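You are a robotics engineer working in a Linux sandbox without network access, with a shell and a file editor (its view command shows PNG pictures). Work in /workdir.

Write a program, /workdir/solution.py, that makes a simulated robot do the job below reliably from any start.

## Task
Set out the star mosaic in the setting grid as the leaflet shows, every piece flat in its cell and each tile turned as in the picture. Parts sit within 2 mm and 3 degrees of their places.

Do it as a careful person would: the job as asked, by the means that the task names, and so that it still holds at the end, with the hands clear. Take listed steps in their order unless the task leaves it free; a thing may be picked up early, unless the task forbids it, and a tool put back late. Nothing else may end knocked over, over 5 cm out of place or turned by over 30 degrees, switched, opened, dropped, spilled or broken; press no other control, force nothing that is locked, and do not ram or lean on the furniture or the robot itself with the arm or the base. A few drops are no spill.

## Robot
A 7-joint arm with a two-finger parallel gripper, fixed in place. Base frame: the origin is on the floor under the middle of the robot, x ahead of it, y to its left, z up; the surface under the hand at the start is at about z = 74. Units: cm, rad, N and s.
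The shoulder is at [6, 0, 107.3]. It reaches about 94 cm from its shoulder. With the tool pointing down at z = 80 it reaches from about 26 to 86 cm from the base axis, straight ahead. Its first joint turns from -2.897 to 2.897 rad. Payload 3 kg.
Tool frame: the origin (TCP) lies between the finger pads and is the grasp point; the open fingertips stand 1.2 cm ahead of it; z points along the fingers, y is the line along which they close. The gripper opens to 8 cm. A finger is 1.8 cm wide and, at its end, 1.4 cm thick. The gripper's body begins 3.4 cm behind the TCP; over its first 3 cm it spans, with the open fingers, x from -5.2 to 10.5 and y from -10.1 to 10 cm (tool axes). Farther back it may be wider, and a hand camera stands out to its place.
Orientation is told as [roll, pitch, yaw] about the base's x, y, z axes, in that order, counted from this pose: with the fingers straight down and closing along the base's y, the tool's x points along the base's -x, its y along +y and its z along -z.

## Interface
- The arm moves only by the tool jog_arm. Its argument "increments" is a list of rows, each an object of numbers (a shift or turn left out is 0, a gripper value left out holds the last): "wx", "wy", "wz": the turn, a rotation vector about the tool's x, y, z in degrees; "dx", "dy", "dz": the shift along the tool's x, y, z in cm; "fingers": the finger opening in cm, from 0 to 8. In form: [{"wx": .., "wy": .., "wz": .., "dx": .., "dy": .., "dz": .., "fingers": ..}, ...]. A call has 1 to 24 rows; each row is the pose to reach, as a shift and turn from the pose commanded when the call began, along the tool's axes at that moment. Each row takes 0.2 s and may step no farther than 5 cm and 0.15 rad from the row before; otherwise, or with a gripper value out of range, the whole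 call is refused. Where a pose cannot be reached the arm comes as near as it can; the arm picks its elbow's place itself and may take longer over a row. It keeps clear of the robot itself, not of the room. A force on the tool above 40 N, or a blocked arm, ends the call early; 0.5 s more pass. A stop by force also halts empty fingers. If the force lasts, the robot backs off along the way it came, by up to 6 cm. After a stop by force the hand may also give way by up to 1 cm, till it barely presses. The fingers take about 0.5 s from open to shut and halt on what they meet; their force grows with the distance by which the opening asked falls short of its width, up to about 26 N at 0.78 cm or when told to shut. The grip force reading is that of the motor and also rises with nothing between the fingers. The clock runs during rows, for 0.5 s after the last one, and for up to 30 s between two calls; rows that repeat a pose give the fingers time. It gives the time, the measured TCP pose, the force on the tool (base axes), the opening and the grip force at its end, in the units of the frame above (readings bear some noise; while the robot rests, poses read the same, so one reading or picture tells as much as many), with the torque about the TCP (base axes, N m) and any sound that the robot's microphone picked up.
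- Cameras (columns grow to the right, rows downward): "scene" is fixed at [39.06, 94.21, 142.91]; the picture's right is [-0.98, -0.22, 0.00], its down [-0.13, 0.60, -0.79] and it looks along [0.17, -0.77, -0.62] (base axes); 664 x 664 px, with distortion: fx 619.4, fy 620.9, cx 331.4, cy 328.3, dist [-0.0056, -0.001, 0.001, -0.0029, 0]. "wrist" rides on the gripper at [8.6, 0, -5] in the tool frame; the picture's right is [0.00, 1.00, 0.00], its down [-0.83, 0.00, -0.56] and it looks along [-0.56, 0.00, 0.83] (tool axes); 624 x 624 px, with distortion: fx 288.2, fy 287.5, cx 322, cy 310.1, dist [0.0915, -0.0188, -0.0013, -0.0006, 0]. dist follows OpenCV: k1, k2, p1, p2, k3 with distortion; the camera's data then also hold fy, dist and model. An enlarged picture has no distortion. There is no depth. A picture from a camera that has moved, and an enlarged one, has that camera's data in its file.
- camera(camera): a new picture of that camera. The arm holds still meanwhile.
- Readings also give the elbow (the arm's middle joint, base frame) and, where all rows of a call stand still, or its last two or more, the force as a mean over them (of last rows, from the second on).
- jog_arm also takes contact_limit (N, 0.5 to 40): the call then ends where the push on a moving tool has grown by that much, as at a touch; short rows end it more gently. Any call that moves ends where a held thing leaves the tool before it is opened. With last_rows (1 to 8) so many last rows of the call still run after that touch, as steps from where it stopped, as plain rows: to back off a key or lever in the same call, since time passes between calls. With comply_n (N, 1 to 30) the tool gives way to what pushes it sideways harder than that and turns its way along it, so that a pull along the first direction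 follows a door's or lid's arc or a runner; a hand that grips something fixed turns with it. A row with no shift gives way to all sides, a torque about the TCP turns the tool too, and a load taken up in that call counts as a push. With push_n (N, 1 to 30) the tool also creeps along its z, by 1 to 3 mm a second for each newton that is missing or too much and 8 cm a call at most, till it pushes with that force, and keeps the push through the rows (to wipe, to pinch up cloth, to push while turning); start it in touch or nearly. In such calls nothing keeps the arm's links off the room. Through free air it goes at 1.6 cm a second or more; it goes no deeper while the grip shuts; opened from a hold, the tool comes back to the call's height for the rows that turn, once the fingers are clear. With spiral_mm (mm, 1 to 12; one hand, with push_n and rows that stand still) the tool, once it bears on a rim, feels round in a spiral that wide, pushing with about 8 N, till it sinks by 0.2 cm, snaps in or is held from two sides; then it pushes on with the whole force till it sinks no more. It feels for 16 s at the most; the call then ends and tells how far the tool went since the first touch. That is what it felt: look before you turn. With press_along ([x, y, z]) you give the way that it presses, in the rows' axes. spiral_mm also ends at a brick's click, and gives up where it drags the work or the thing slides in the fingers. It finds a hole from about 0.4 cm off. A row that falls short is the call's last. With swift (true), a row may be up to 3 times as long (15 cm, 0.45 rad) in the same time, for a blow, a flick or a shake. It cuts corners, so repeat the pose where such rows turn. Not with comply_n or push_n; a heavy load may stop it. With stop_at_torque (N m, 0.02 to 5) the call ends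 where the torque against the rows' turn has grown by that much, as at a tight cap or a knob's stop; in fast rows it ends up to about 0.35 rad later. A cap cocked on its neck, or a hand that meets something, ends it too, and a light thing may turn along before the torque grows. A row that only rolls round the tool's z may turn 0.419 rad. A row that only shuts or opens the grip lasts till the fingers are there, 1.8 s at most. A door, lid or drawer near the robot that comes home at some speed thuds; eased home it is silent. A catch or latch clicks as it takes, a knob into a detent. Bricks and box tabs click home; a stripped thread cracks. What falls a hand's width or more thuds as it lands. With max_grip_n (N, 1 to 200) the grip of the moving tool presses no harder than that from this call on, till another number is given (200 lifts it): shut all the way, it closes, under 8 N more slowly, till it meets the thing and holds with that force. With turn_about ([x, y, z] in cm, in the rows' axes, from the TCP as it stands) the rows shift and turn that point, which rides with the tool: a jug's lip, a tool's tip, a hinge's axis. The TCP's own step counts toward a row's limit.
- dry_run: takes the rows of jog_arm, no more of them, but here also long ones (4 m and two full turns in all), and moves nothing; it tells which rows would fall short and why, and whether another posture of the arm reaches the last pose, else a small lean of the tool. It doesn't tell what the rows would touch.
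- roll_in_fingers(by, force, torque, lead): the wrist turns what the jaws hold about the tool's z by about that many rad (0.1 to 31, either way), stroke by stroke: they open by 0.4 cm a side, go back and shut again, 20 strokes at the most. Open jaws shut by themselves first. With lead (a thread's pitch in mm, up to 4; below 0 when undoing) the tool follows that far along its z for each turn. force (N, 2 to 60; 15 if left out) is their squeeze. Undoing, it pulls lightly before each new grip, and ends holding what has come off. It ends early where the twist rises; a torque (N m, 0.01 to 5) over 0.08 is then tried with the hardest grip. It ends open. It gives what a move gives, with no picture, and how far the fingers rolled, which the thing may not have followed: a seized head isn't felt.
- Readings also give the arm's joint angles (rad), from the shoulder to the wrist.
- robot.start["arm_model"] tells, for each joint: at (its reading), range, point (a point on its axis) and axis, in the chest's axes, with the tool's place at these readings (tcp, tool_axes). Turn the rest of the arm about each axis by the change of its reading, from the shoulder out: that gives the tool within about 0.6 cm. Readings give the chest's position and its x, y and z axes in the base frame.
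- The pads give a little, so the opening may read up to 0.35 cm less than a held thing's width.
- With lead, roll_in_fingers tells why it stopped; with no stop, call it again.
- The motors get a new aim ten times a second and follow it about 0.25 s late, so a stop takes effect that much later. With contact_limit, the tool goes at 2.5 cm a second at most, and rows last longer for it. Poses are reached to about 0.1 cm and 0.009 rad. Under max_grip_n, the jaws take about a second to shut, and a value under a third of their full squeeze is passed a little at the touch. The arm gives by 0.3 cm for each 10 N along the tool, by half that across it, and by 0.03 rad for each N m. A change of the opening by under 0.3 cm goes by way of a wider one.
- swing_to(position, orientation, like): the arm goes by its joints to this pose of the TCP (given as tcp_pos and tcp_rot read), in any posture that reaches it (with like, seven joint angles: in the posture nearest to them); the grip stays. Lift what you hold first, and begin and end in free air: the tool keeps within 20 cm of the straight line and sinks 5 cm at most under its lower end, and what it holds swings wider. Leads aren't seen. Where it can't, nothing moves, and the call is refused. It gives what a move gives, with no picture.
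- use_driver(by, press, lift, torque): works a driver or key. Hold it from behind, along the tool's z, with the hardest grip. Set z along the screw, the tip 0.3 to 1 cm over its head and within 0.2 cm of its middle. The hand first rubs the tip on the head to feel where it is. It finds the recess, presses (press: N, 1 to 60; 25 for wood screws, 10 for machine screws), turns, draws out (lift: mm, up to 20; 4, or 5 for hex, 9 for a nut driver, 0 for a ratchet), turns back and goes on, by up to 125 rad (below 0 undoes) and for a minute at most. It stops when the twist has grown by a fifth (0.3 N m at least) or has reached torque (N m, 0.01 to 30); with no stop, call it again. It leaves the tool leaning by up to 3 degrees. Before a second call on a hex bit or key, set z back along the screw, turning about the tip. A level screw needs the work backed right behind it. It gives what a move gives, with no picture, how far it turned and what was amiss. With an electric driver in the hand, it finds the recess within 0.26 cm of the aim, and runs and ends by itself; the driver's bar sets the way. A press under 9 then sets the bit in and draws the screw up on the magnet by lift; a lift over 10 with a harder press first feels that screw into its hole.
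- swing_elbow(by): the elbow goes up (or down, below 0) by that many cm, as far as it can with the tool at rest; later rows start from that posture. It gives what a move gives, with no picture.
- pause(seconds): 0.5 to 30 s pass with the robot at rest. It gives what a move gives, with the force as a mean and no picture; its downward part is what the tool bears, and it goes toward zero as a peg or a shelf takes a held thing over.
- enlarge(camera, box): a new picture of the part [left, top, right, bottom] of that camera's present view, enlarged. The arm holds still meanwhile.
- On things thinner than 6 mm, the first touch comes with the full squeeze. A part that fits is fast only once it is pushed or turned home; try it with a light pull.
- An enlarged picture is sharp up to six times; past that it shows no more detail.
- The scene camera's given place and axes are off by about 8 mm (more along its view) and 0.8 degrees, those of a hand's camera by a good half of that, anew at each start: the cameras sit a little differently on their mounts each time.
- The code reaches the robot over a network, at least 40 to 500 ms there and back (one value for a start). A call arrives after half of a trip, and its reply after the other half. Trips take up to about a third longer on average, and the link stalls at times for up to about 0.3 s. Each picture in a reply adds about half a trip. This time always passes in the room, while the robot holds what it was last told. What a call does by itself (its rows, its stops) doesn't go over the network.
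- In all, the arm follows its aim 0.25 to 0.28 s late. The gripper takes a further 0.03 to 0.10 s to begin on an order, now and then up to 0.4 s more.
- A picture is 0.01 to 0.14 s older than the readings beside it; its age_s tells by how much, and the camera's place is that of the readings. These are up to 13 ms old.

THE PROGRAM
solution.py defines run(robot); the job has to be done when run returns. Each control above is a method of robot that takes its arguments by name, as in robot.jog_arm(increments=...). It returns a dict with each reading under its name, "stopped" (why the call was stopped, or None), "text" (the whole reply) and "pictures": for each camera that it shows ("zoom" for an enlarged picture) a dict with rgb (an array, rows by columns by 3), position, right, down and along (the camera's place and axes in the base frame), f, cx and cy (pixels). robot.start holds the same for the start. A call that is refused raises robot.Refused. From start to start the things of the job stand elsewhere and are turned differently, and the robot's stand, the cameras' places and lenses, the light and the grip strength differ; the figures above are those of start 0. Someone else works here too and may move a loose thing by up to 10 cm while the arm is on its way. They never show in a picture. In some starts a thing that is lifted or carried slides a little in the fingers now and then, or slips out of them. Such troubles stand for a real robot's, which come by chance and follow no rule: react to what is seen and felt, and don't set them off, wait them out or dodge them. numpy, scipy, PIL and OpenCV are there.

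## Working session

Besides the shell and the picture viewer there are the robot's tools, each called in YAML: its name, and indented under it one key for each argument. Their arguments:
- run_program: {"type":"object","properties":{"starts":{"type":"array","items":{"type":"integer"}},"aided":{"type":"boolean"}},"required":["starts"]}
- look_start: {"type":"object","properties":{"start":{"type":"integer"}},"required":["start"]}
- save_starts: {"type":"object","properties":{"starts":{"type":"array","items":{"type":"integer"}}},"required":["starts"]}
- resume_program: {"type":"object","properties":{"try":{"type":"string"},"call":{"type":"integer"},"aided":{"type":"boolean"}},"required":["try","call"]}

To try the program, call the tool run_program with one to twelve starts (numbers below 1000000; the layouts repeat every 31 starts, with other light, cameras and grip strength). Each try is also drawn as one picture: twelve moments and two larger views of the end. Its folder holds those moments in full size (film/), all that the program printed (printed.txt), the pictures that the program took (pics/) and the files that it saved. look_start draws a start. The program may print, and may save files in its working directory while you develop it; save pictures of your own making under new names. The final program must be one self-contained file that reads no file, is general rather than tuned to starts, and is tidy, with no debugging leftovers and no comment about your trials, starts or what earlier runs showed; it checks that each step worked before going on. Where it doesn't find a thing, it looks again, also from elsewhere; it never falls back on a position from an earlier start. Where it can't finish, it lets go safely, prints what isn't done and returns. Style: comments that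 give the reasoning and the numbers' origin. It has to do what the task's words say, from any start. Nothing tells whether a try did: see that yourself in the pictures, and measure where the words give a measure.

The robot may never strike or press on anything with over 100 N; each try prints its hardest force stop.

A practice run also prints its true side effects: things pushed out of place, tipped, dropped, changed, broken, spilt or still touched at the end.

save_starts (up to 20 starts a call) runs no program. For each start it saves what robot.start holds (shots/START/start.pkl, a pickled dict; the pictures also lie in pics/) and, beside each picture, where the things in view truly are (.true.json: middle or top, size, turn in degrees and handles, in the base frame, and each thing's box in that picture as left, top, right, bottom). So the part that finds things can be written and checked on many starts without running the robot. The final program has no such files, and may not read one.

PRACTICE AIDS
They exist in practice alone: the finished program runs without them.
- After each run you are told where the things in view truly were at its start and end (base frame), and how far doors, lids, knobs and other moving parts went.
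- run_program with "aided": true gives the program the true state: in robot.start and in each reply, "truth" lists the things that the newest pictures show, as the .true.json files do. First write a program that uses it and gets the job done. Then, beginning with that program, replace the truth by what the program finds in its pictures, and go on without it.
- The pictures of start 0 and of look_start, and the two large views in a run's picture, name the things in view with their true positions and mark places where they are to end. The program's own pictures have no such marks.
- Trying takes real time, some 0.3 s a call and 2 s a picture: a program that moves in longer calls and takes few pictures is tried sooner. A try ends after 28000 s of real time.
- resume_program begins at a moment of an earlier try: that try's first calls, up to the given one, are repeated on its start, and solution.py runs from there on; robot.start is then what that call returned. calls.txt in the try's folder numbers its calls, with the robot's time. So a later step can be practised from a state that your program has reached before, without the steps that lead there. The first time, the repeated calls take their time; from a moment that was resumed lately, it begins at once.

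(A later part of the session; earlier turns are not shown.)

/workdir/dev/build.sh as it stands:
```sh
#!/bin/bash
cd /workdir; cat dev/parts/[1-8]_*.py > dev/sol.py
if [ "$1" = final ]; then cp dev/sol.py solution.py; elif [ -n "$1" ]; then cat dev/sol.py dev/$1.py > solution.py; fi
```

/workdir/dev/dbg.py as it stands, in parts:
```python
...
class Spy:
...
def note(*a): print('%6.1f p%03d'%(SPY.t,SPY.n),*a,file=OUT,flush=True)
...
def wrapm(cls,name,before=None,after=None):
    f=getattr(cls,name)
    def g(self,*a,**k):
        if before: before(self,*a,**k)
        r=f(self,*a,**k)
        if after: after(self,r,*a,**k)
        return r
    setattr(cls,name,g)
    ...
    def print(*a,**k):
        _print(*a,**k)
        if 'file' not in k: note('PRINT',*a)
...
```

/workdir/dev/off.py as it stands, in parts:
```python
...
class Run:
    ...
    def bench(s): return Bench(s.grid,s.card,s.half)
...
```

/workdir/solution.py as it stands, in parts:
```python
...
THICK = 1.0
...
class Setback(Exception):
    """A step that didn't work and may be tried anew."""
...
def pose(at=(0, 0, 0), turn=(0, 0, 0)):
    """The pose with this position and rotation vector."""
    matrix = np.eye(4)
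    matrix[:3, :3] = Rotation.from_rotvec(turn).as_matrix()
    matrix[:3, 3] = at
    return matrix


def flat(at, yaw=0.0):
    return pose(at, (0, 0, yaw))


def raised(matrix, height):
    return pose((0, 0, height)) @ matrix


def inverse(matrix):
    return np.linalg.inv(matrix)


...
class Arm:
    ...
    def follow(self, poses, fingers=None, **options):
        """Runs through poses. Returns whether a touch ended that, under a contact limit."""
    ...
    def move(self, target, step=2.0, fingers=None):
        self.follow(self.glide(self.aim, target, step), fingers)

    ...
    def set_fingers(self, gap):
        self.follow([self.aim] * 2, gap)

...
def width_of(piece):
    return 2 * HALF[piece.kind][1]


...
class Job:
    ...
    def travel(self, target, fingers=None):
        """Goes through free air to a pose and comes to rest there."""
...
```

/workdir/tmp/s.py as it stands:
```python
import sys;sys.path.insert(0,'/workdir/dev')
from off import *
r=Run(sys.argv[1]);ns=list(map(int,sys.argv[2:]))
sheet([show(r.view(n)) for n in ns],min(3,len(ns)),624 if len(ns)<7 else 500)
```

```bash
cd /workdir; cat >> dev/dbg.py <<'EOF'
def truly(p):
    th=SPY.truth['things'] if isinstance(SPY.truth,dict) else SPY.truth
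    th=[t for t in th or [] if p.kind in t['name']]
    if not th: return ''
    t=min(th,key=lambda t:np.hypot(*(p.pose[:2,3]-t['centre'][:2])))
    return 'TRUE err %s yaw %s tilt %s'%((p.pose[:3,3]-t['centre']-(0,0,.5)).round(2),t['yaw'],t.get('tilt',0))
wrapm(Job,'inspect',after=lambda j,r,s:note('      ',truly(r)))
wrapm(Job,'approach',after=lambda j,r,s:note('      ',truly(r.piece)))
wrapm(Job,'nudge',before=lambda j,w,t:note('NUDGE',w.round(2),'%.1f'%np.degrees(t)))
EOF
cat > dev/faults.py <<'EOF'
_lower=Job.lower_into
def lower_into(self,goal):
    f=FAULTS.pop(len(self.bench.seated),None)
    if not f: return _lower(self,goal)
    note('FAULT',f)
    how,dx,dy,turn=f
    g=pose((dx,dy,0))@goal@flat((0,0,0),np.radians(turn))
    if how=='off': return _lower(self,g)
    self.travel(raised(g,THICK+1.3)@inverse(self.held))
    self.arm.set_fingers(width_of(self.carried)+1.0);self.arm.follow([self.arm.aim]*2);self.arm.move(raised(self.arm.aim,1),fingers=0.2)
    raise Setback('injected slip')
Job.lower_into=lower_into
EOF
cat > tmp/fa.py <<'EOF'
FAULTS={0:('off',.35,0,0),1:('off',-.3,.4,5),2:('drop',-22,-3,10),3:('drop',-1.8,2.2,20),4:('off',-.6,0,0),5:('drop',.6,.5,3),6:('drop',-5.6,1,30),7:('drop',-1.5,5,-15),
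8:('off',0.25,0.25,0),9:('off',0,0,9),10:('drop',0.3,-2.6,0),12:('off',-.4,-.4,0),13:('off',0,0.9,4),
16:('off',0,.5,0),17:('off',0,.4,0),18:('drop',7,1,15),19:('off',1.8,0.1,1)}
EOF
dev/build.sh dbg; cat tmp/fa.py dev/faults.py >> solution.py
```

```text
(no output)
```

run_program:
  starts: [33]
  aided: true

```text
start 33: the program ran to its end; ended at 5392 s after 1960 calls; force stops 0; side effects: none; picture: runs/013_start33/film.png
truly, at the start (base frame, cm): sun mosaic tile middle [48.5, 30.6, 74.5], turned -6.0 degrees; point mosaic tile middle [46.9, -11.7, 74.5], turned 82.0 degrees; point mosaic tile middle [64.7, 30.3, 74.5], turned 94.0 degrees; diamond mosaic tile middle [81.9, 37.8, 74.5], turned -89.0 degrees; border strip middle [66.0, 51.8, 74.5], turned -3.0 degrees; sun mosaic tile middle [62.7, -8.1, 74.5], turned 1.0 degrees; point mosaic tile middle [57.0, 41.2, 74.5], turned 101.0 degrees; point mosaic tile middle [55.0, -8.6, 74.5], turned 171.0 degrees; diamond mosaic tile middle [46.3, 18.3, 74.5], turned 32.0 degrees; border strip middle [72.8, 45.6, 74.5], turned 6.0 degrees; sun mosaic tile middle [80.9, 28.9, 74.5], turned 90.0 degrees; point mosaic tile middle [85.2, -7.7, 74.5], turned -177.0 degrees; point mosaic tile middle [54.8, -20.1, 74.5], turned 88.0 degrees; diamond mosaic tile middle [74.8, -9.4, 74.5], turned -103.0 degrees; border strip middle [57.0, -26.4, 74.5], turned -7.0 degrees; sun mosaic tile middle [81.8, -18.7, 74.5], turned 122.0 degrees
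truly, at the end (base frame, cm): sun mosaic tile middle [70.8, 12.6, 75.3], turned 0.0 degrees; point mosaic tile middle [70.7, 2.3, 75.3], turned -180.0 degrees; point mosaic tile middle [65.6, 17.8, 75.3], turned 0.0 degrees; diamond mosaic tile middle [76.0, 2.2, 75.3], turned -90.0 degrees; border strip middle [68.2, 21.5, 75.3], turned 0.0 degrees; sun mosaic tile middle [65.6, 12.6, 75.3], turned 90.0 degrees; point mosaic tile middle [70.8, 17.8, 75.3], turned 90.0 degrees; point mosaic tile middle [60.4, 7.5, 75.3], turned 90.0 degrees; diamond mosaic tile middle [60.4, 17.8, 75.3], turned 0.0 degrees; border strip middle [56.7, 10.0, 75.3], turned -90.0 degrees; sun mosaic tile middle [70.8, 7.4, 75.3], turned -90.0 degrees; point mosaic tile middle [65.5, 2.2, 75.3], turned -90.0 degrees; point mosaic tile middle [75.9, 7.4, 75.3], turned 0.0 degrees; diamond mosaic tile middle [60.4, 2.2, 75.3], turned -90.0 degrees; border strip middle [63.7, 11.1, 76.3], turned 105.0 degrees; sun mosaic tile middle [65.6, 7.5, 75.3], turned -180.0 degrees
step 2, sun 3: injected slip
step 2, sun 4: injected slip
step 3, point 1: the piece does not go down into its cell
step 3, point 2: injected slip
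step 3, point 3: injected slip
step 3, point 4: injected slip
step 4, point 2: the fingers did not close on the piece
step 4, point 2: the fingers did not close on the piece
step 4, point 2: the fingers did not close on the piece
step 4, point 2: the piece is not seen at its cell
step 4, point 3: injected slip
step 5, diamond 2: the piece is not seen at its cell
step 5, diamond 3: the fingers did not close on the piece
step 5, diamond 3: the fingers did not close on the piece
step 5, diamond 3: the fingers did not close on the piece
step 6, strip 1: the piece is not seen at its cell
step 6, strip 3: injected slip
step 6, strip 4: the fingers did not close on the piece
step 6, strip 4: no piece stays where it was seen
step 6, strip 4: the fingers did not close on the piece
step 6, strip 4: no piece stays where it was seen
step 6, strip 4: no piece stays where it was seen
step 6, strip 4: the fingers did not close on the piece
step 6, strip 4: no piece stays where it was seen
step 6, strip 4: the fingers did not close on the piece
step 6, strip 4: the fingers did not close on the piece
step 6, strip 4: no piece stays where it was seen
step 6, strip 4: no piece stays where it was seen
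step 6, strip 4: the fingers did not close on the piece
step 6, strip 4: the fingers did not close on the piece
step 6, strip 4: the fingers did not close on the piece
step 6, strip 4: no piece stays where it was seen
step 6, strip 4: no piece stays where it was seen
Not done (step 6, strip 4 did not succeed): step 6, strip 4
robot time 5391.6 cpu 1537 pics 605
```

```bash
cd /workdir; cat > tmp/t.py <<'EOF'
import sys,re,glob
f=glob.glob(f'/workdir/runs/{sys.argv[1]}*')[0]+'/trace.txt';on=False;n=0
for l in open(f):
    if '=====' in l: on=any(a in l for a in sys.argv[2].split('|'))
    if on:
        l=re.sub(r' +',' ',l.strip()).replace('tilt -0.0,0.0','').replace('tilt 0.0,0.0','').replace('tilt 0.0,-0.0','').replace('tilt -0.0,-0.0','')
        if re.search(sys.argv[3] if len(sys.argv)>3 else '$^',l): continue
        print(l.split(' ',1)[1][:170]);n+=1
        if n>int(sys.argv[4] if len(sys.argv)>4 else 150): break
EOF
python tmp/t.py 013 "step 2|step 3" "picked|held|scan" 175
```

```text
p013 ===== step 2, sun 1
p015 plan set sun 0.99 [43.95 33.79 75.03] yaw 177.1  | grasp [43.95 33.79 75.63] yaw -2.9  gap 6.0
p015 TRUE err [-0.05 -0.01 0.03] yaw -3.0 tilt 0
p015 FAULT ('off', 0.35, 0, 0)
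p016 down True [-0.11 -0.02 0.48] yaw -0.0 tilt -0.0,0.1 lag [ 0.11 0.02 -0. ]
p017 inspect 0.98 [-0.49 0.01 0.21] yaw 0.1 tilt -7.0,0.6
p017 TRUE err [-0.08 -0. -0.06] yaw 0.0 tilt 7
p017 proud 0.162
p017 NUDGE [-0.49 0.01 -0. ] -0.1
p018 inspect 0.97 [0.09 0.03 0.00] yaw 0.2 
p018 TRUE err [-0.07 -0.02 0.03] yaw 0.0 tilt 0
p018 proud -0.000
p018 ===== step 2, sun 2
p019 plan set sun 0.97 [62.70 -8.18 75.03] yaw -179.1  | grasp [62.70 -8.18 75.63] yaw -89.1  gap 6.0
p019 TRUE err [-0. -0.08 0.03] yaw 1.0 tilt 0
p019 FAULT ('off', -0.3, 0.4, 5)
p020 down True [-0.14 0.07 0.54] yaw 0.1 tilt -0.1,-0.0 lag [ 0.06 0.15 -0. ]
p021 inspect 0.91 [-0.34 0.05 0.20] yaw 4.9 tilt -4.6,3.0
p021 TRUE err [ 0.27 -0.05 -0.07] yaw 96.0 tilt 7
p021 proud 0.305
p021 NUDGE [-0.05 -0.34 -0. ] -4.9
p022 inspect 0.94 [-0.22 0.02 0.19] yaw -0.4 tilt -6.1,0.1
p022 TRUE err [ 0.05 -0.08 -0.08] yaw 90.0 tilt 6
p022 proud 0.225
p022 NUDGE [-0.02 -0.22 -0. ] 0.4
p023 inspect 0.99 [0.08 0.03 -0.00] yaw -0.1 
p023 TRUE err [ 0.05 -0.07 0.03] yaw 90.0 tilt 0
p023 proud -0.000
p023 ===== step 2, sun 3
p024 plan set sun 0.96 [81.88 -18.70 75.03] yaw -57.8  | grasp [81.88 -18.70 75.63] yaw 32.2  gap 6.0
p024 TRUE err [0.08 0. 0.03] yaw 122.0 tilt 0
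p024 FAULT ('drop', -22, -3, 10)
p024 PRINT step 2, sun 3: injected slip
p024 RECOVER
p026 plan set sun 0.98 [43.86 4.47 75.03] yaw 10.0  | grasp [43.86 4.47 75.63] yaw -80.0  gap 6.0
p026 TRUE err [ 0.06 -0.03 0.03] yaw -170.0 tilt 0
p027 down True [0.04 0.07 0.12] yaw -0.1  lag [ 0.04 0.07 -0. ]
p028 inspect 1.00 [0.05 0.04 -0.00] yaw 0.0 
p028 TRUE err [ 0.07 -0.05 0.03] yaw -180.0 tilt 0
p028 proud -0.020
p028 ===== step 2, sun 4
p029 plan carry sun 1.00 [80.87 28.83 75.03] yaw -89.7  | grasp [79.47 28.82 75.63] yaw 0.3  gap 6.0 | goal [56.80 28.20 75.03] yaw -89.7 
p029 TRUE err [-0.03 -0.07 0.03] yaw 90.0 tilt 0
p030 plan set sun 1.00 [56.89 28.23 75.03] yaw -89.4  | grasp [56.89 28.23 75.63] yaw 0.6  gap 6.0
p030 TRUE err [ 0.09 -0.07 0.03] yaw 91.0 tilt 0
p030 FAULT ('drop', -1.8, 2.2, 20)
p030 PRINT step 2, sun 4: injected slip
p030 RECOVER
p032 plan set sun 0.97 [69.03 9.59 76.81] yaw 109.9 tilt -0.6,-0.4 | grasp [69.03 9.59 77.41] yaw 19.9 tilt 0.4,-0.6 gap 6.0
p032 TRUE err [ 0.03 -0.01 0.01] yaw -70.0 tilt 0
p033 down True [-0.03 0.02 0.60] yaw -0.2 tilt 0.0,-0.1 lag [-0.02 -0.03 -0. ]
p034 inspect 1.00 [-0.06 0.05 -0.00] yaw -0.0 
p034 TRUE err [-0.02 -0.05 0.03] yaw -90.0 tilt 0
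p034 proud -0.010
p034 ===== step 3, point 1
p035 plan set point 1.00 [73.79 -21.58 75.03] yaw 68.0  | grasp [73.79 -21.58 75.63] yaw -22.0  gap 6.0
p035 TRUE err [-11.41 -13.88 0.03] yaw -177.0 tilt 0
p035 FAULT ('off', -0.6, 0, 0)
p036 down True [0.07 0.03 0.97] yaw 0.0 tilt -0.2,0.1 lag [-0.03 0.07 -0. ]
p037 down True [-0.07 0.02 1.00] yaw -0.1 tilt -0.2,0.1 lag [-0.04 -0.02 -0. ]
p038 down True [0.02 -0.08 1.00] yaw -0.1 tilt -0.2,0.1 lag [ 0.05 0.01 -0. ]
p039 down True [-0.04 -0.04 0.99] yaw -0.1 tilt -0.2,0.1 lag [ 0.07 -0.03 -0. ]
p039 PRINT step 3, point 1: the piece does not go down into its cell
p039 RECOVER
p039 down True [-3.61 26.01 -0.78] yaw -0.1 tilt -0.2,-0.0 lag [ 0.06 0.02 -0. ]
p041 plan set point 1.00 [72.59 36.78 75.03] yaw 85.3  | grasp [72.59 36.78 75.63] yaw -4.7  gap 6.0
p041 TRUE err [7.89 6.48 0.03] yaw 94.0 tilt 0
p042 down True [-0.07 -0.05 0.21] yaw -0.0 tilt 0.2,0.1 lag [ 0.05 -0.07 -0. ]
p043 inspect 0.93 [-0.02 -0.01 0.00] yaw 0.2 
p043 TRUE err [ 11.34 -17.7 0.83] yaw 94.0 tilt 0
p043 proud -0.010
p043 ===== step 3, point 2
p044 plan set point 0.98 [64.79 30.27 75.03] yaw -86.3  | grasp [64.79 30.27 75.63] yaw 93.7  gap 6.0
p044 TRUE err [ 0.09 -0.03 0.03] yaw 94.0 tilt 0
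p044 FAULT ('drop', 0.6, 0.5, 3)
p044 PRINT step 3, point 2: injected slip
p044 RECOVER
p046 inspect 0.96 [-0.05 -0.03 -0.00] yaw -0.1 
p046 TRUE err [-0.07 -0.02 0.12] yaw 3.0 tilt 0
p046 proud -0.086
p046 NUDGE [-0.61 -0.38 -0. ] -3.8
p047 inspect 0.96 [0.07 0.06 -0.00] yaw 0.0 
p047 TRUE err [ 0.05 -0.05 0.03] yaw 0.0 tilt 0
p047 proud -0.010
p047 ===== step 3, point 3
p048 plan set point 1.00 [56.98 41.11 75.03] yaw -79.0  | grasp [56.98 41.11 75.63] yaw 11.0  gap 6.0
p048 TRUE err [-0.02 -0.09 0.03] yaw 101.0 tilt 0
p048 FAULT ('drop', -5.6, 1, 30)
p048 PRINT step 3, point 3: injected slip
p048 RECOVER
p050 plan carry point 0.99 [54.49 8.27 75.98] yaw -75.7 tilt 4.7,19.5 | grasp [54.28 8.27 76.54] yaw 14.3 tilt 19.5,-4.7 gap 6.0 | goal [49.36 0.09 75.03] yaw -75.7 
p050 TRUE err [-0.11 -0.03 -0.02] yaw 103.0 tilt 21
p054 plan set point 0.99 [55.07 -8.66 75.03] yaw -9.3  | grasp [55.07 -8.66 75.63] yaw 80.7  gap 6.0
p054 TRUE err [ 0.07 -0.06 0.03] yaw 171.0 tilt 0
p055 down True [0.02 0.06 0.38] yaw 0.1 tilt -0.1,-0.0 lag [ 0.06 -0.02 -0. ]
p056 inspect 0.98 [0.04 -0.05 0.00] yaw -0.3 
p056 TRUE err [-0.02 -0.03 0.03] yaw 90.0 tilt 0
p056 proud -0.010
p056 ===== step 3, point 4
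p057 plan set point 1.00 [46.87 -11.77 75.03] yaw -97.5  | grasp [46.87 -11.77 75.63] yaw -7.5  gap 6.0
p057 TRUE err [-0.03 -0.07 0.03] yaw 82.0 tilt 0
p057 FAULT ('drop', -1.5, 5, -15)
p057 PRINT step 3, point 4: injected slip
p057 RECOVER
p059 plan set point 0.98 [69.45 7.35 76.70] yaw -14.3 tilt -0.8,0.9 | grasp [69.45 7.34 77.30] yaw 75.7 tilt 0.9,0.8 gap 6.0
p059 TRUE err [ 0.05 0.05 -0.1 ] yaw 165.0 tilt 0
p060 down True [0.02 0.02 0.07] yaw 0.3 tilt -0.2,0.0 lag [ 0.02 0.02 -0. ]
p061 inspect 0.99 [-0.05 -0.01 -0.00] yaw -0.0 
p061 TRUE err [-0.02 -0. 0.03] yaw 180.0 tilt 0
p061 proud -0.010
```

```bash
cd /workdir; python tmp/t.py 013 "step 4, point 2|diamond 2|diamond 3" "held|down" 100; python tmp/t.py 013 "step 6" "held|down" 95
```

```text
p067 ===== step 4, point 2
p068 scan 13 su0.96@66,12,76.8
p068 plan carry sun 0.96 [65.88 11.98 76.76] yaw -90.3 tilt 5.4,0.3 | grasp [65.88 12.04 77.36] yaw 89.7 tilt -5.4,-0.3 gap 6.0 | goal [64.26 28.21 75.03] yaw -90.3 
p068 TRUE err [ 0.28 -0.62 0.96] yaw 90.0 tilt 0
p068 PRINT step 4, point 2: the fingers did not close on the piece
p068 RECOVER
p069 scan 14 su0.83@70,8,77.0
p070 scan 13 po0.85@61,9,77.0
p071 scan 15 po0.92@75,7,76.3 su0.89@69,8,77.1 su0.76@70,13,76.3
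p072 scan 14
p073 scan 13
p074 scan 12 po0.92@75,9,77.0
p075 scan 12 po0.96@76,8,76.8
p075 plan set point 0.96 [75.73 8.37 76.76] yaw -179.4 tilt -0.7,1.1 | grasp [75.72 8.38 77.36] yaw -89.4 tilt 1.1,0.7 gap 6.0
p075 TRUE err [-0.27 0.97 0.96] yaw 0.0 tilt 0
p075 PRINT step 4, point 2: the fingers did not close on the piece
p075 RECOVER
p076 scan 12 po0.95@85,-8,75.0
p077 scan 12 po0.98@76,8,76.9
p077 plan set point 0.98 [75.76 8.38 76.89] yaw -179.3 tilt -1.0,1.0 | grasp [75.75 8.39 77.49] yaw -89.3 tilt 1.0,1.0 gap 6.0
p077 TRUE err [-0.24 0.98 1.09] yaw 0.0 tilt 0
p077 PRINT step 4, point 2: the fingers did not close on the piece
p077 RECOVER
p078 scan 12 po0.94@85,-8,75.0
p079 scan 12 po1.00@49,-0,75.0 po0.99@49,9,75.0
p079 plan set point 1.00 [49.40 -0.03 75.03] yaw -75.8  | grasp [49.40 -0.03 75.63] yaw 14.2  gap 6.0
p079 TRUE err [-0. -0.03 0.03] yaw 104.0 tilt 0
p079 FAULT ('off', 0, 0, 9)
p081 PRINT step 4, point 2: the piece is not seen at its cell
p081 RECOVER
p082 scan 13 po0.99@71,18,76.3 su0.89@70,13,76.7
p083 scan 13 po0.96@71,18,76.3
p084 scan 12 po0.98@71,18,76.6 su0.84@70,13,76.8
p085 scan 14 po0.95@71,18,76.3 po0.91@75,9,76.8 su0.90@71,9,77.0 su0.85@71,14,76.8
p086 scan 14 po0.98@75,8,76.4 po0.91@71,18,76.7
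p087 scan 13 di1.00@73,29,75.0
p088 scan 12 di1.00@73,29,75.0 po0.94@71,18,76.4
p088 plan set point 0.94 [70.90 17.75 76.36] yaw -80.9 tilt 0.9,-0.0 | grasp [70.90 17.76 77.18] yaw 99.1 tilt -0.9,0.0 gap 6.0
p088 TRUE err [ 0. -0.05 0.06] yaw 99.0 tilt 0
p090 inspect 1.00 [0.03 0.08 0.00] yaw 0.2 
p090 TRUE err [ 0.1 -0.02 0.03] yaw 90.0 tilt 0
p090 proud -0.020
p112 ===== step 5, diamond 2
p113 scan 7 di0.88@46,18,75.0
p113 plan set diamond 0.88 [46.37 18.28 75.03] yaw 32.1  | grasp [46.37 18.28 75.63] yaw 122.1  gap 6.0
p113 TRUE err [ 0.07 -0.02 0.03] yaw 32.0 tilt 0
p113 FAULT ('off', 0, 0.9, 4)
p115 PRINT step 5, diamond 2: the piece is not seen at its cell
p115 RECOVER
p116 scan 9 di1.00@60,19,76.2 su0.96@65,8,76.6 po0.94@64,17,76.9
p117 inspect 1.00 [0.01 0.03 -0.00] yaw 0.0 
p117 TRUE err [-0.11 -0.1 0.1 ] yaw 1.0 tilt 7
p117 proud 0.119
p117 NUDGE [ 0.13 -0.79 -0. ] -1.4
p118 inspect 1.00 [-0.04 0.01 0.00] yaw 0.1 
p118 TRUE err [ 0.01 -0.03 0.03] yaw 0.0 tilt 0
p118 proud -0.000
p118 ===== step 5, diamond 3
p119 scan 13 po0.95@75,12,76.8 po0.94@75,7,76.2 su0.89@69,12,77.0 po0.82@65,17,76.5 po0.69@70,3,76.5 su0.65@65,8,76.7 po0.65@65,2,76.3
p120 scan 13 po0.94@70,4,76.8 po0.79@75,8,77.0 po0.68@65,3,77.1 su0.66@66,9,77.2
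p120 plan carry sun 0.66 [65.50 8.51 77.15] yaw -4.6 tilt -0.1,7.2 | grasp [65.50 8.43 77.75] yaw -94.6 tilt -7.2,-0.1 gap 6.0 | goal [49.36 6.01 75.03] yaw -4.6 
p120 TRUE err [-0.1 1.01 1.35] yaw -180.0 tilt 0
p120 PRINT step 5, diamond 3: the fingers did not close on the piece
p120 RECOVER
p121 scan 13 di0.98@75,-9,75.0 po0.94@75,7,76.6 po0.92@65,2,76.3 po0.90@74,12,77.0 po0.78@65,17,76.5
p122 scan 12 po0.95@70,4,76.9 su0.63@66,8,77.1
p122 plan carry sun 0.63 [65.50 8.48 77.08] yaw 0.2 tilt 0.2,1.6 | grasp [65.50 8.47 77.68] yaw -89.8 tilt -1.6,0.2 gap 6.0 | goal [49.36 6.01 75.03] yaw 0.2 
p122 TRUE err [-0.1 0.98 1.28] yaw -180.0 tilt 0
p122 PRINT step 5, diamond 3: the fingers did not close on the piece
p122 RECOVER
p123 scan 12 di0.99@75,-9,75.0 po0.93@74,12,77.0 po0.75@65,17,76.4 po0.66@75,7,76.4
p124 scan 12 po0.96@70,4,77.0 po0.93@66,3,76.2 su0.64@65,8,77.1
p125 scan 12 po0.95@65,3,76.9 po0.95@75,12,76.9 po0.94@75,7,76.2 po0.72@65,17,76.4
p126 scan 11 po0.97@70,4,77.1 po0.69@75,12,76.3
p127 scan 12 su1.00@70,12,76.4 po0.96@65,2,76.8 po0.71@70,2,76.7
p127 plan carry point 0.96 [65.14 2.42 76.76] yaw 90.2 tilt -1.1,-1.3 | grasp [65.13 2.43 77.36] yaw 0.2 tilt 1.3,-1.1 gap 6.0 | goal [65.77 -8.78 75.03] yaw 90.2 
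p127 TRUE err [-0.36 0.22 0.96] yaw -90.0 tilt 0
p127 PRINT step 5, diamond 3: the fingers did not close on the piece
p127 RECOVER
p128 scan 16 po1.00@70,17,76.2 su0.95@65,12,76.5 po0.95@65,16,77.1 po0.95@65,2,77.1 su0.93@70,7,76.4 po0.92@60,7,76.8 po0.78@69,2,76.8
p129 scan 17 su0.99@69,12,77.1 su0.91@65,7,76.6
p130 scan 16
p131 scan 13 su0.98@70,12,76.5 po0.97@70,2,77.0 su0.68@65,7,77.2 po0.62@74,7,77.3
p132 scan 13 su0.95@70,12,77.0 po0.94@75,7,76.4 po0.88@64,3,77.3
p133 scan 12 po0.94@75,7,77.1
p134 scan 11 po0.90@61,12,76.3
p135 scan 11 di1.00@75,-9,75.0
p135 plan set diamond 1.00 [74.87 -9.39 75.03] yaw 76.5  | grasp [74.87 -9.39 75.63] yaw 166.5  gap 6.0
p135 TRUE err [0.07 0.01 0.03] yaw -103.0 tilt 0
p137 inspect 1.00 [-0.02 -0.01 0.00] yaw 0.2 
p137 TRUE err [0.05 0.01 0.03] yaw -90.0 tilt 0
p137 proud -0.020
p143 ===== step 6, strip 1
p144 scan 8 st0.90@72,-35,75.0
p144 plan set strip 0.90 [71.54 -35.31 75.03] yaw 2.8  | grasp [70.05 -35.39 75.63] yaw 2.8  gap 3.0
p144 TRUE err [14.54 -8.91 0.03] yaw -7.0 tilt 0
p144 FAULT ('off', 0, 0.5, 0)
p146 inspect 0.49 [0.04 0.10 -0.00] yaw 0.0 
p146 TRUE err [ 6.82 -35.54 0.83] yaw 6.0 tilt 0
p146 proud 0.280
p146 NUDGE [ 0.1 -0.04 0. ] -0.0
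p147 inspect 0.46 [0.08 0.02 -0.00] yaw -0.0 
p147 TRUE err [ 6.9 -35.51 0.83] yaw 6.0 tilt 0
p147 proud 0.280
p147 NUDGE [ 0.02 -0.08 0. ] 0.0
p148 PRINT step 6, strip 1: the piece is not seen at its cell
p148 RECOVER
p149 scan 8 st0.62@79,11,76.6
p150 inspect 0.71 [0.08 -0.53 0.02] yaw 3.7 tilt -0.1,-0.0
p150 TRUE err [ 6.81 -34.97 1.47] yaw 6.0 tilt 0
p150 proud -0.333
p150 NUDGE [ 0.11 -0.61 -0. ] 0.5
p151 inspect 0.97 [-0.01 -0.05 0.00] yaw 0.1 
p151 TRUE err [ 6.98 -35.59 0.83] yaw 6.0 tilt 0
p151 proud -0.000
p151 ===== step 6, strip 2
p152 scan 6
p153 scan 6 st0.99@66,52,75.0 st0.98@73,46,75.0
p153 plan set strip 0.99 [66.05 51.84 75.03] yaw 177.1  | grasp [64.56 51.92 75.63] yaw -2.9  gap 3.0
p153 TRUE err [0.05 0.04 0.03] yaw -3.0 tilt 0
p153 FAULT ('off', 0, 0.4, 0)
p155 inspect 0.78 [0.01 0.09 0.38] yaw -0.1 tilt -0.6,-0.0
p155 TRUE err [ 0. -0.28 0.11] yaw -1.0 tilt 20
p155 proud -0.393
p155 ===== step 6, strip 3
p156 scan 8 po0.97@74,13,77.0 po0.93@74,8,77.0 su0.86@69,8,77.0 su0.79@70,12,76.9 po0.75@65,3,76.3
p157 scan 8 st1.00@57,-26,75.0
p157 plan set strip 1.00 [56.94 -26.46 75.03] yaw 173.3  | grasp [55.45 -26.28 75.63] yaw -6.7  gap 3.0
p157 TRUE err [-0.06 -0.06 0.03] yaw -7.0 tilt 0
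p157 FAULT ('drop', 7, 1, 15)
p157 PRINT step 6, strip 3: injected slip
p157 RECOVER
p158 scan 7 di1.00@75,18,76.1 po0.96@74,12,76.8 po0.92@74,8,76.9
p159 scan 7 st1.00@73,46,75.0
p159 plan slide strip 1.00 [72.85 45.61 75.03] yaw 5.6  | grasp [71.24 45.82 76.38] yaw 103.1 tilt 0.4,-5.7 gap 0.5 | goal [67.87 45.13 75.03] yaw 5.6 
p159 TRUE err [0.05 0.01 0.03] yaw 6.0 tilt 0
p160 scan 7 st0.98@68,45,75.0
p160 plan set strip 0.98 [67.84 45.13 75.03] yaw 5.7  | grasp [66.35 44.98 75.63] yaw 5.7  gap 3.0
p160 TRUE err [-0.06 0.03 0.03] yaw 6.0 tilt 0
p162 inspect 0.97 [-0.00 0.11 0.00] yaw 0.0 
p162 TRUE err [0.14 0. 0.03] yaw -90.0 tilt 0
p162 proud -0.000
p162 ===== step 6, strip 4
p163 scan 7 po0.95@61,8,76.5 st0.66@69,22,76.9
p164 scan 6 po0.82@74,7,77.1 po0.64@70,2,76.9
p165 scan 6 po0.98@70,2,76.8 po0.82@75,7,76.5
p165 plan carry point 0.98 [69.88 2.43 76.80] yaw -0.1 tilt 0.5,-0.5 | grasp [69.87 2.44 77.40] yaw -0.1 tilt 0.5,-0.5 gap 6.0 | goal [70.25 -8.78 75.03] yaw -0.1 
p165 TRUE err [-0.82 0.13 1. ] yaw -180.0 tilt 0
p165 PRINT step 6, strip 4: the fingers did not close on the piece
p165 RECOVER
p166 scan 6 di1.00@75,17,76.2 st0.85@64,7,77.4 po0.85@70,2,76.8 po0.82@74,7,76.9
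p167 scan 6 di1.00@76,18,76.1 po0.97@74,7,77.2 po0.86@70,2,76.2
p168 scan 5
p169 scan 5 st0.75@79,9,76.9 po0.71@61,7,76.9
p170 scan 5 su0.80@72,8,76.9
p171 scan 3
p172 scan 3
p173 scan 2
p173 SURVEY
p174 scan 2
p175 scan 2
p176 scan 2
p177 scan 2
p178 scan 2
p179 scan 2
p180 scan 2
p181 scan 2
p182 scan 2
p183 scan 6 di1.00@76,18,76.1 po0.93@70,18,76.7 po0.82@70,3,76.4 st0.77@65,21,76.9
p184 scan 6
p185 scan 6
p186 scan 7 po0.94@70,2,76.9 po0.82@75,12,77.2 st0.69@78,10,77.1
p187 scan 6
p188 scan 6 po0.97@70,2,77.0
p188 PRINT step 6, strip 4: no piece stays where it was seen
p188 RECOVER
p189 scan 7 po0.97@70,17,76.9 su0.84@70,12,76.8
p190 scan 6
p191 scan 5 po0.70@70,17,76.7
p192 scan 1
p192 SURVEY
p193 scan 1
p194 scan 1
p195 scan 1
p196 scan 1
p197 scan 1
p198 scan 1 po0.63@71,15,77.8
p199 scan 1
```

```bash
cd /workdir; python tmp/s.py 013 158 183 166 146 149 155
```

```text
(no output)
```

View /workdir/tmp/a.png

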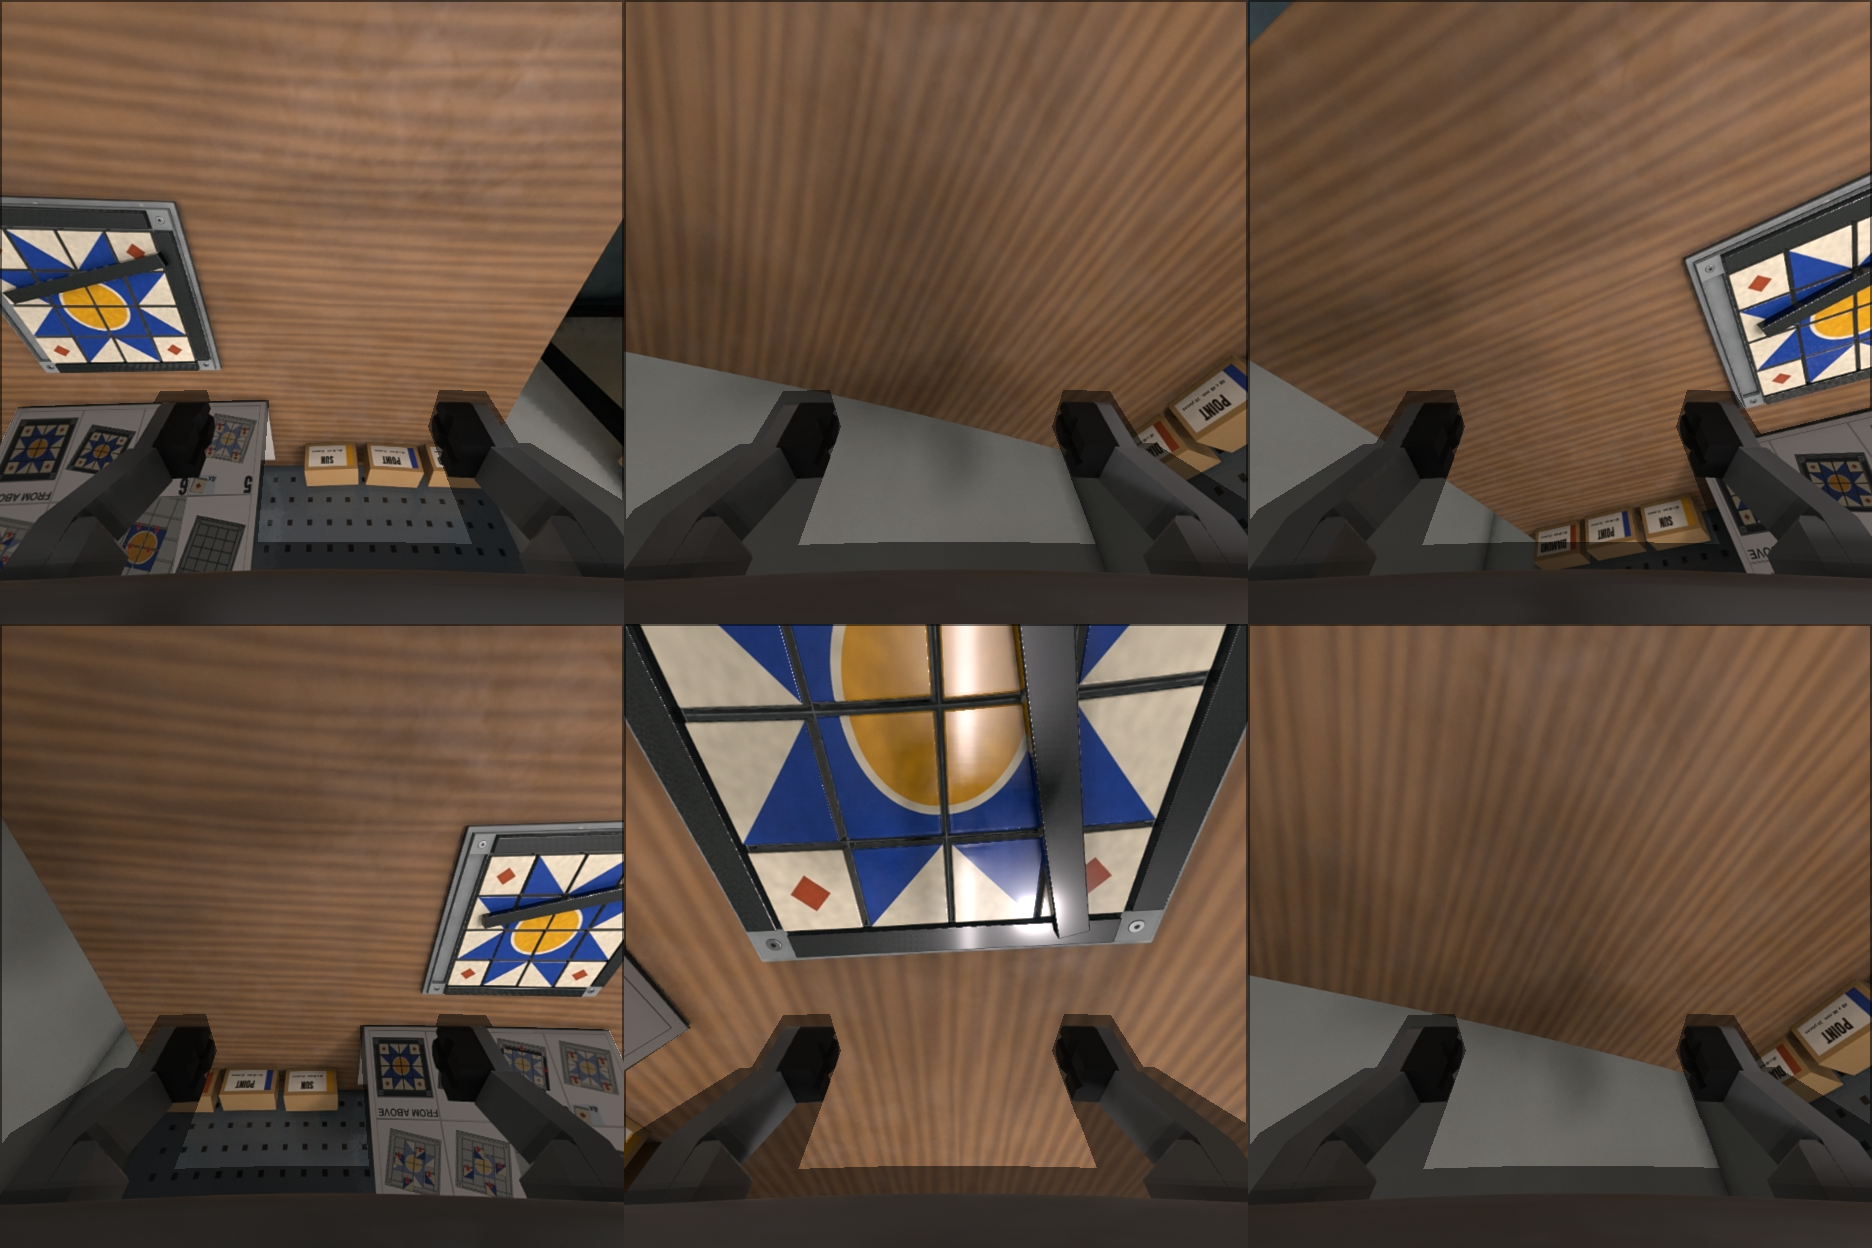

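```bash
cd /workdir; ls; ls dev dev/parts tmp runs; wc -l dev/parts/*; cat dev/build.sh; cat dev/dbg.py; cat dev/faults.py; cat tmp/fa.py
```

```text
dev
pics
runs
shots
solution.py
start0
tmp
trace.txt
dev:
build.sh
dbg.py
ed.py
faults.py
lib.py
off.py
parts
parts_v1
parts_v2
sol.py
x1.py
x2.py
x2b.py
xhead.py

dev/parts:
1_base.py
2_view.py
3_pieces.py
4_arm.py
5_bench.py
6_plan.py
7_job.py

runs:
002_start1
003_start4
004_start4
005_start4
006_start4
007_start1
007_start13
007_start17
007_start7
008_start1
009_start2
009_start3
009_start7
010_start1
010_start2
010_start3
011_start1
012_start32
012_start34
012_start45
013_start33

tmp:
a.png
all.png
b.png
c1.py
c2.py
c3.py
c4.py
cals.pkl
d1.py
e1.py
e2.py
e3.py
f1.py
f2.py
fa.py
g1.py
g2.py
g3.py
h1.py
h2.py
h3.py
h4.py
m0.png
m1.png
mont.py
p1.py
p2.py
p3.py
s.py
t.py
tr.py
z.py
  165 dev/parts/1_base.py
  228 dev/parts/2_view.py
  244 dev/parts/3_pieces.py
  147 dev/parts/4_arm.py
  136 dev/parts/5_bench.py
  241 dev/parts/6_plan.py
  454 dev/parts/7_job.py
 1615 total
#!/bin/bash
cd /workdir; cat dev/parts/[1-8]_*.py > dev/sol.py
if [ "$1" = final ]; then cp dev/sol.py solution.py; elif [ -n "$1" ]; then cat dev/sol.py dev/$1.py > solution.py; fi
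# ---- debug wrapper
import pickle, time, traceback
LOG=[]
class Spy:
    def __init__(s,r): s.r=r; s.start=r.start; s.Refused=r.Refused; s.t=0; s.truth=[]; s.n=0
    def __getattr__(s,name):
        f=getattr(s.r,name)
        def call(**k):
            r=f(**k); s.t=r.get('time',s.t)
            if r.get('truth') is not None and name=='camera': s.truth=r['truth']
            if name=='camera': s.n+=1
            LOG.append(('call',name,k,{a:b for a,b in r.items() if a!='pictures'}))
            return r
        return call
OUT=open('trace.txt','w')
def note(*a): print('%6.1f p%03d'%(SPY.t,SPY.n),*a,file=OUT,flush=True)
def d(P): return '[%.2f %.2f %.2f] yaw %.1f tilt %.1f,%.1f'%(*P[:3,3],np.degrees(yaw_of(P)),*np.degrees(P[2,:2]))
def wrapm(cls,name,before=None,after=None):
    f=getattr(cls,name)
    def g(self,*a,**k):
        if before: before(self,*a,**k)
        r=f(self,*a,**k)
        if after: after(self,r,*a,**k)
        return r
    setattr(cls,name,g)
wrapm(Job,'set_up',after=lambda j,r:(note('mount',j.mount[:3,3].round(3),turn_of(j.mount).round(4),'grid',d(j.bench.grid),'card',d(j.bench.card),round(j.bench.card_half,1),'loose',len(j.bench.loose)),LOG.append(('setup',j.mount,j.balance,j.bench.grid,j.bench.card,j.bench.card_half)),[note('   ',p.kind,'%.2f'%p.score,d(p.pose)) for p in j.bench.loose]))
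wrapm(Job,'fill',before=lambda j,s:note('=====',s.name))
wrapm(Job,'approach',after=lambda j,r,s:note('plan',r.deed,r.piece.kind,'%.2f'%r.piece.score,d(r.piece.pose),'| grasp',d(r.tool@DOWN),'gap %.1f'%r.gap,'' if r.deed=='set' else '| goal '+d(r.goal)))
wrapm(Job,'pick',after=lambda j,r,p:(note('picked gap',j.arm.gap,'held',d(DOWN@j.held)),LOG.append(('pick',SPY.n,p.piece.kind,p.piece.pose,j.held))))
wrapm(Job,'check_grip',before=lambda j:LOG.append(('grip',SPY.n+1,j.carried.kind,j.held)),after=lambda j,r:note('held',d(DOWN@j.held),'fits',*['%.2f'%f.score for f in FITS[-19:] if f.n==SPY.n][:1],'%.2f'%max(f.score for f in FITS[-19:] if f.n==SPY.n),len([f for f in FITS[-19:] if f.n==SPY.n])))
FITS=[]
_fit=fit_piece
def fit_piece(*a,**k):
    f=_fit(*a,**k);f.n=SPY.n;FITS.append(f);return f
_cal=calibrate
def calibrate(*a,**k):
    r=_cal(*a,**k);note('cal',r[0][:3,3].round(3),turn_of(r[0]).round(4),d(r[1]),np.sort(r[2])[::-1].round(1)[:8],len(r[2]));return r
GOAL=[None]
wrapm(Job,'lower_into',before=lambda j,g:GOAL.__setitem__(0,(j,g)))
wrapm(Job,'let_go',before=lambda j,g:GOAL.__setitem__(0,None))
def felt(a,r,*x,**k):
    if GOAL[0] and GOAL[0][0].carried:
        j,g=GOAL[0];o=inverse(g)@a.tool@j.held
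        note('  down',r,d(o),'lag',(a.tool-a.aim)[:3,3].round(2));LOG.append(('down',r,j.carried.kind,o,(a.tool-a.aim)[:3,3]))
wrapm(Arm,'feel',after=felt)
wrapm(Arm,'unwind',before=lambda a,t:note('UNWIND',a.joints),after=lambda a,r,t:note('unwound',a.joints))
wrapm(Job,'press_on',after=lambda j,r,w:(note('proud',None if r is None else '%.3f'%(r-w[2,3])),LOG.append(('proud',None if r is None else r-w[2,3]))))
wrapm(Job,'survey',before=lambda j,k:k() or note('SURVEY'))
wrapm(Arm,'can_pass',after=lambda a,r,s:r or note('cannot pass',*[d(p@DOWN) for p in s[1::2]]))
wrapm(Job,'recover',before=lambda j:note('RECOVER'))
wrapm(Job,'doubtful_slots',after=lambda j,r:note('doubtful',[s.name for s in r]))
wrapm(Job,'inspect',before=lambda j,s:LOG.append(('inspect',SPY.n+1,s.kind,s.pose)),after=lambda j,r,s:(note('inspect %.2f'%r.score,d(inverse(s.pose)@r.pose)),LOG.append(('inspected',s.kind,r.score,inverse(s.pose)@r.pose))))
wrapm(Bench,'scan',after=lambda b,r,*a,**k:(note('scan',len(b.loose),' '.join('%s%.2f@%.0f,%.0f,%.1f'%(p.kind[:2],p.score,*p.pose[:3,3]) for p in r)),LOG.append(('scan',SPY.n,a[1:],[(p.kind,p.pose,p.score) for p in r]))))
wrapm(Job,'look',after=lambda j,r:LOG.append(('look',SPY.n,j.arm.gap)))
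_print=print
_run=run
def run(robot):
    global SPY,print
    SPY=Spy(robot)
    def print(*a,**k):
        _print(*a,**k)
        if 'file' not in k: note('PRINT',*a)
    t=time.process_time()
    try: _run(SPY)
    except Exception: _print(traceback.format_exc()[-1200:])
    pickle.dump(LOG,open('log.pkl','wb'))
    _print('robot time',SPY.t,'cpu %.0f'%(time.process_time()-t),'pics',SPY.n)
def truly(p):
    th=SPY.truth['things'] if isinstance(SPY.truth,dict) else SPY.truth
    th=[t for t in th or [] if p.kind in t['name']]
    if not th: return ''
    t=min(th,key=lambda t:np.hypot(*(p.pose[:2,3]-t['centre'][:2])))
    return 'TRUE err %s yaw %s tilt %s'%((p.pose[:3,3]-t['centre']-(0,0,.5)).round(2),t['yaw'],t.get('tilt',0))
wrapm(Job,'inspect',after=lambda j,r,s:note('      ',truly(r)))
wrapm(Job,'approach',after=lambda j,r,s:note('      ',truly(r.piece)))
wrapm(Job,'nudge',before=lambda j,w,t:note('NUDGE',w.round(2),'%.1f'%np.degrees(t)))
_lower=Job.lower_into
def lower_into(self,goal):
    f=FAULTS.pop(len(self.bench.seated),None)
    if not f: return _lower(self,goal)
    note('FAULT',f)
    how,dx,dy,turn=f
    g=pose((dx,dy,0))@goal@flat((0,0,0),np.radians(turn))
    if how=='off': return _lower(self,g)
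    self.travel(raised(g,THICK+1.3)@inverse(self.held))
    self.arm.set_fingers(width_of(self.carried)+1.0);self.arm.follow([self.arm.aim]*2);self.arm.move(raised(self.arm.aim,1),fingers=0.2)
    raise Setback('injected slip')
Job.lower_into=lower_into
FAULTS={0:('off',.35,0,0),1:('off',-.3,.4,5),2:('drop',-22,-3,10),3:('drop',-1.8,2.2,20),4:('off',-.6,0,0),5:('drop',.6,.5,3),6:('drop',-5.6,1,30),7:('drop',-1.5,5,-15),
8:('off',0.25,0.25,0),9:('off',0,0,9),10:('drop',0.3,-2.6,0),12:('off',-.4,-.4,0),13:('off',0,0.9,4),
16:('off',0,.5,0),17:('off',0,.4,0),18:('drop',7,1,15),19:('off',1.8,0.1,1)}
```

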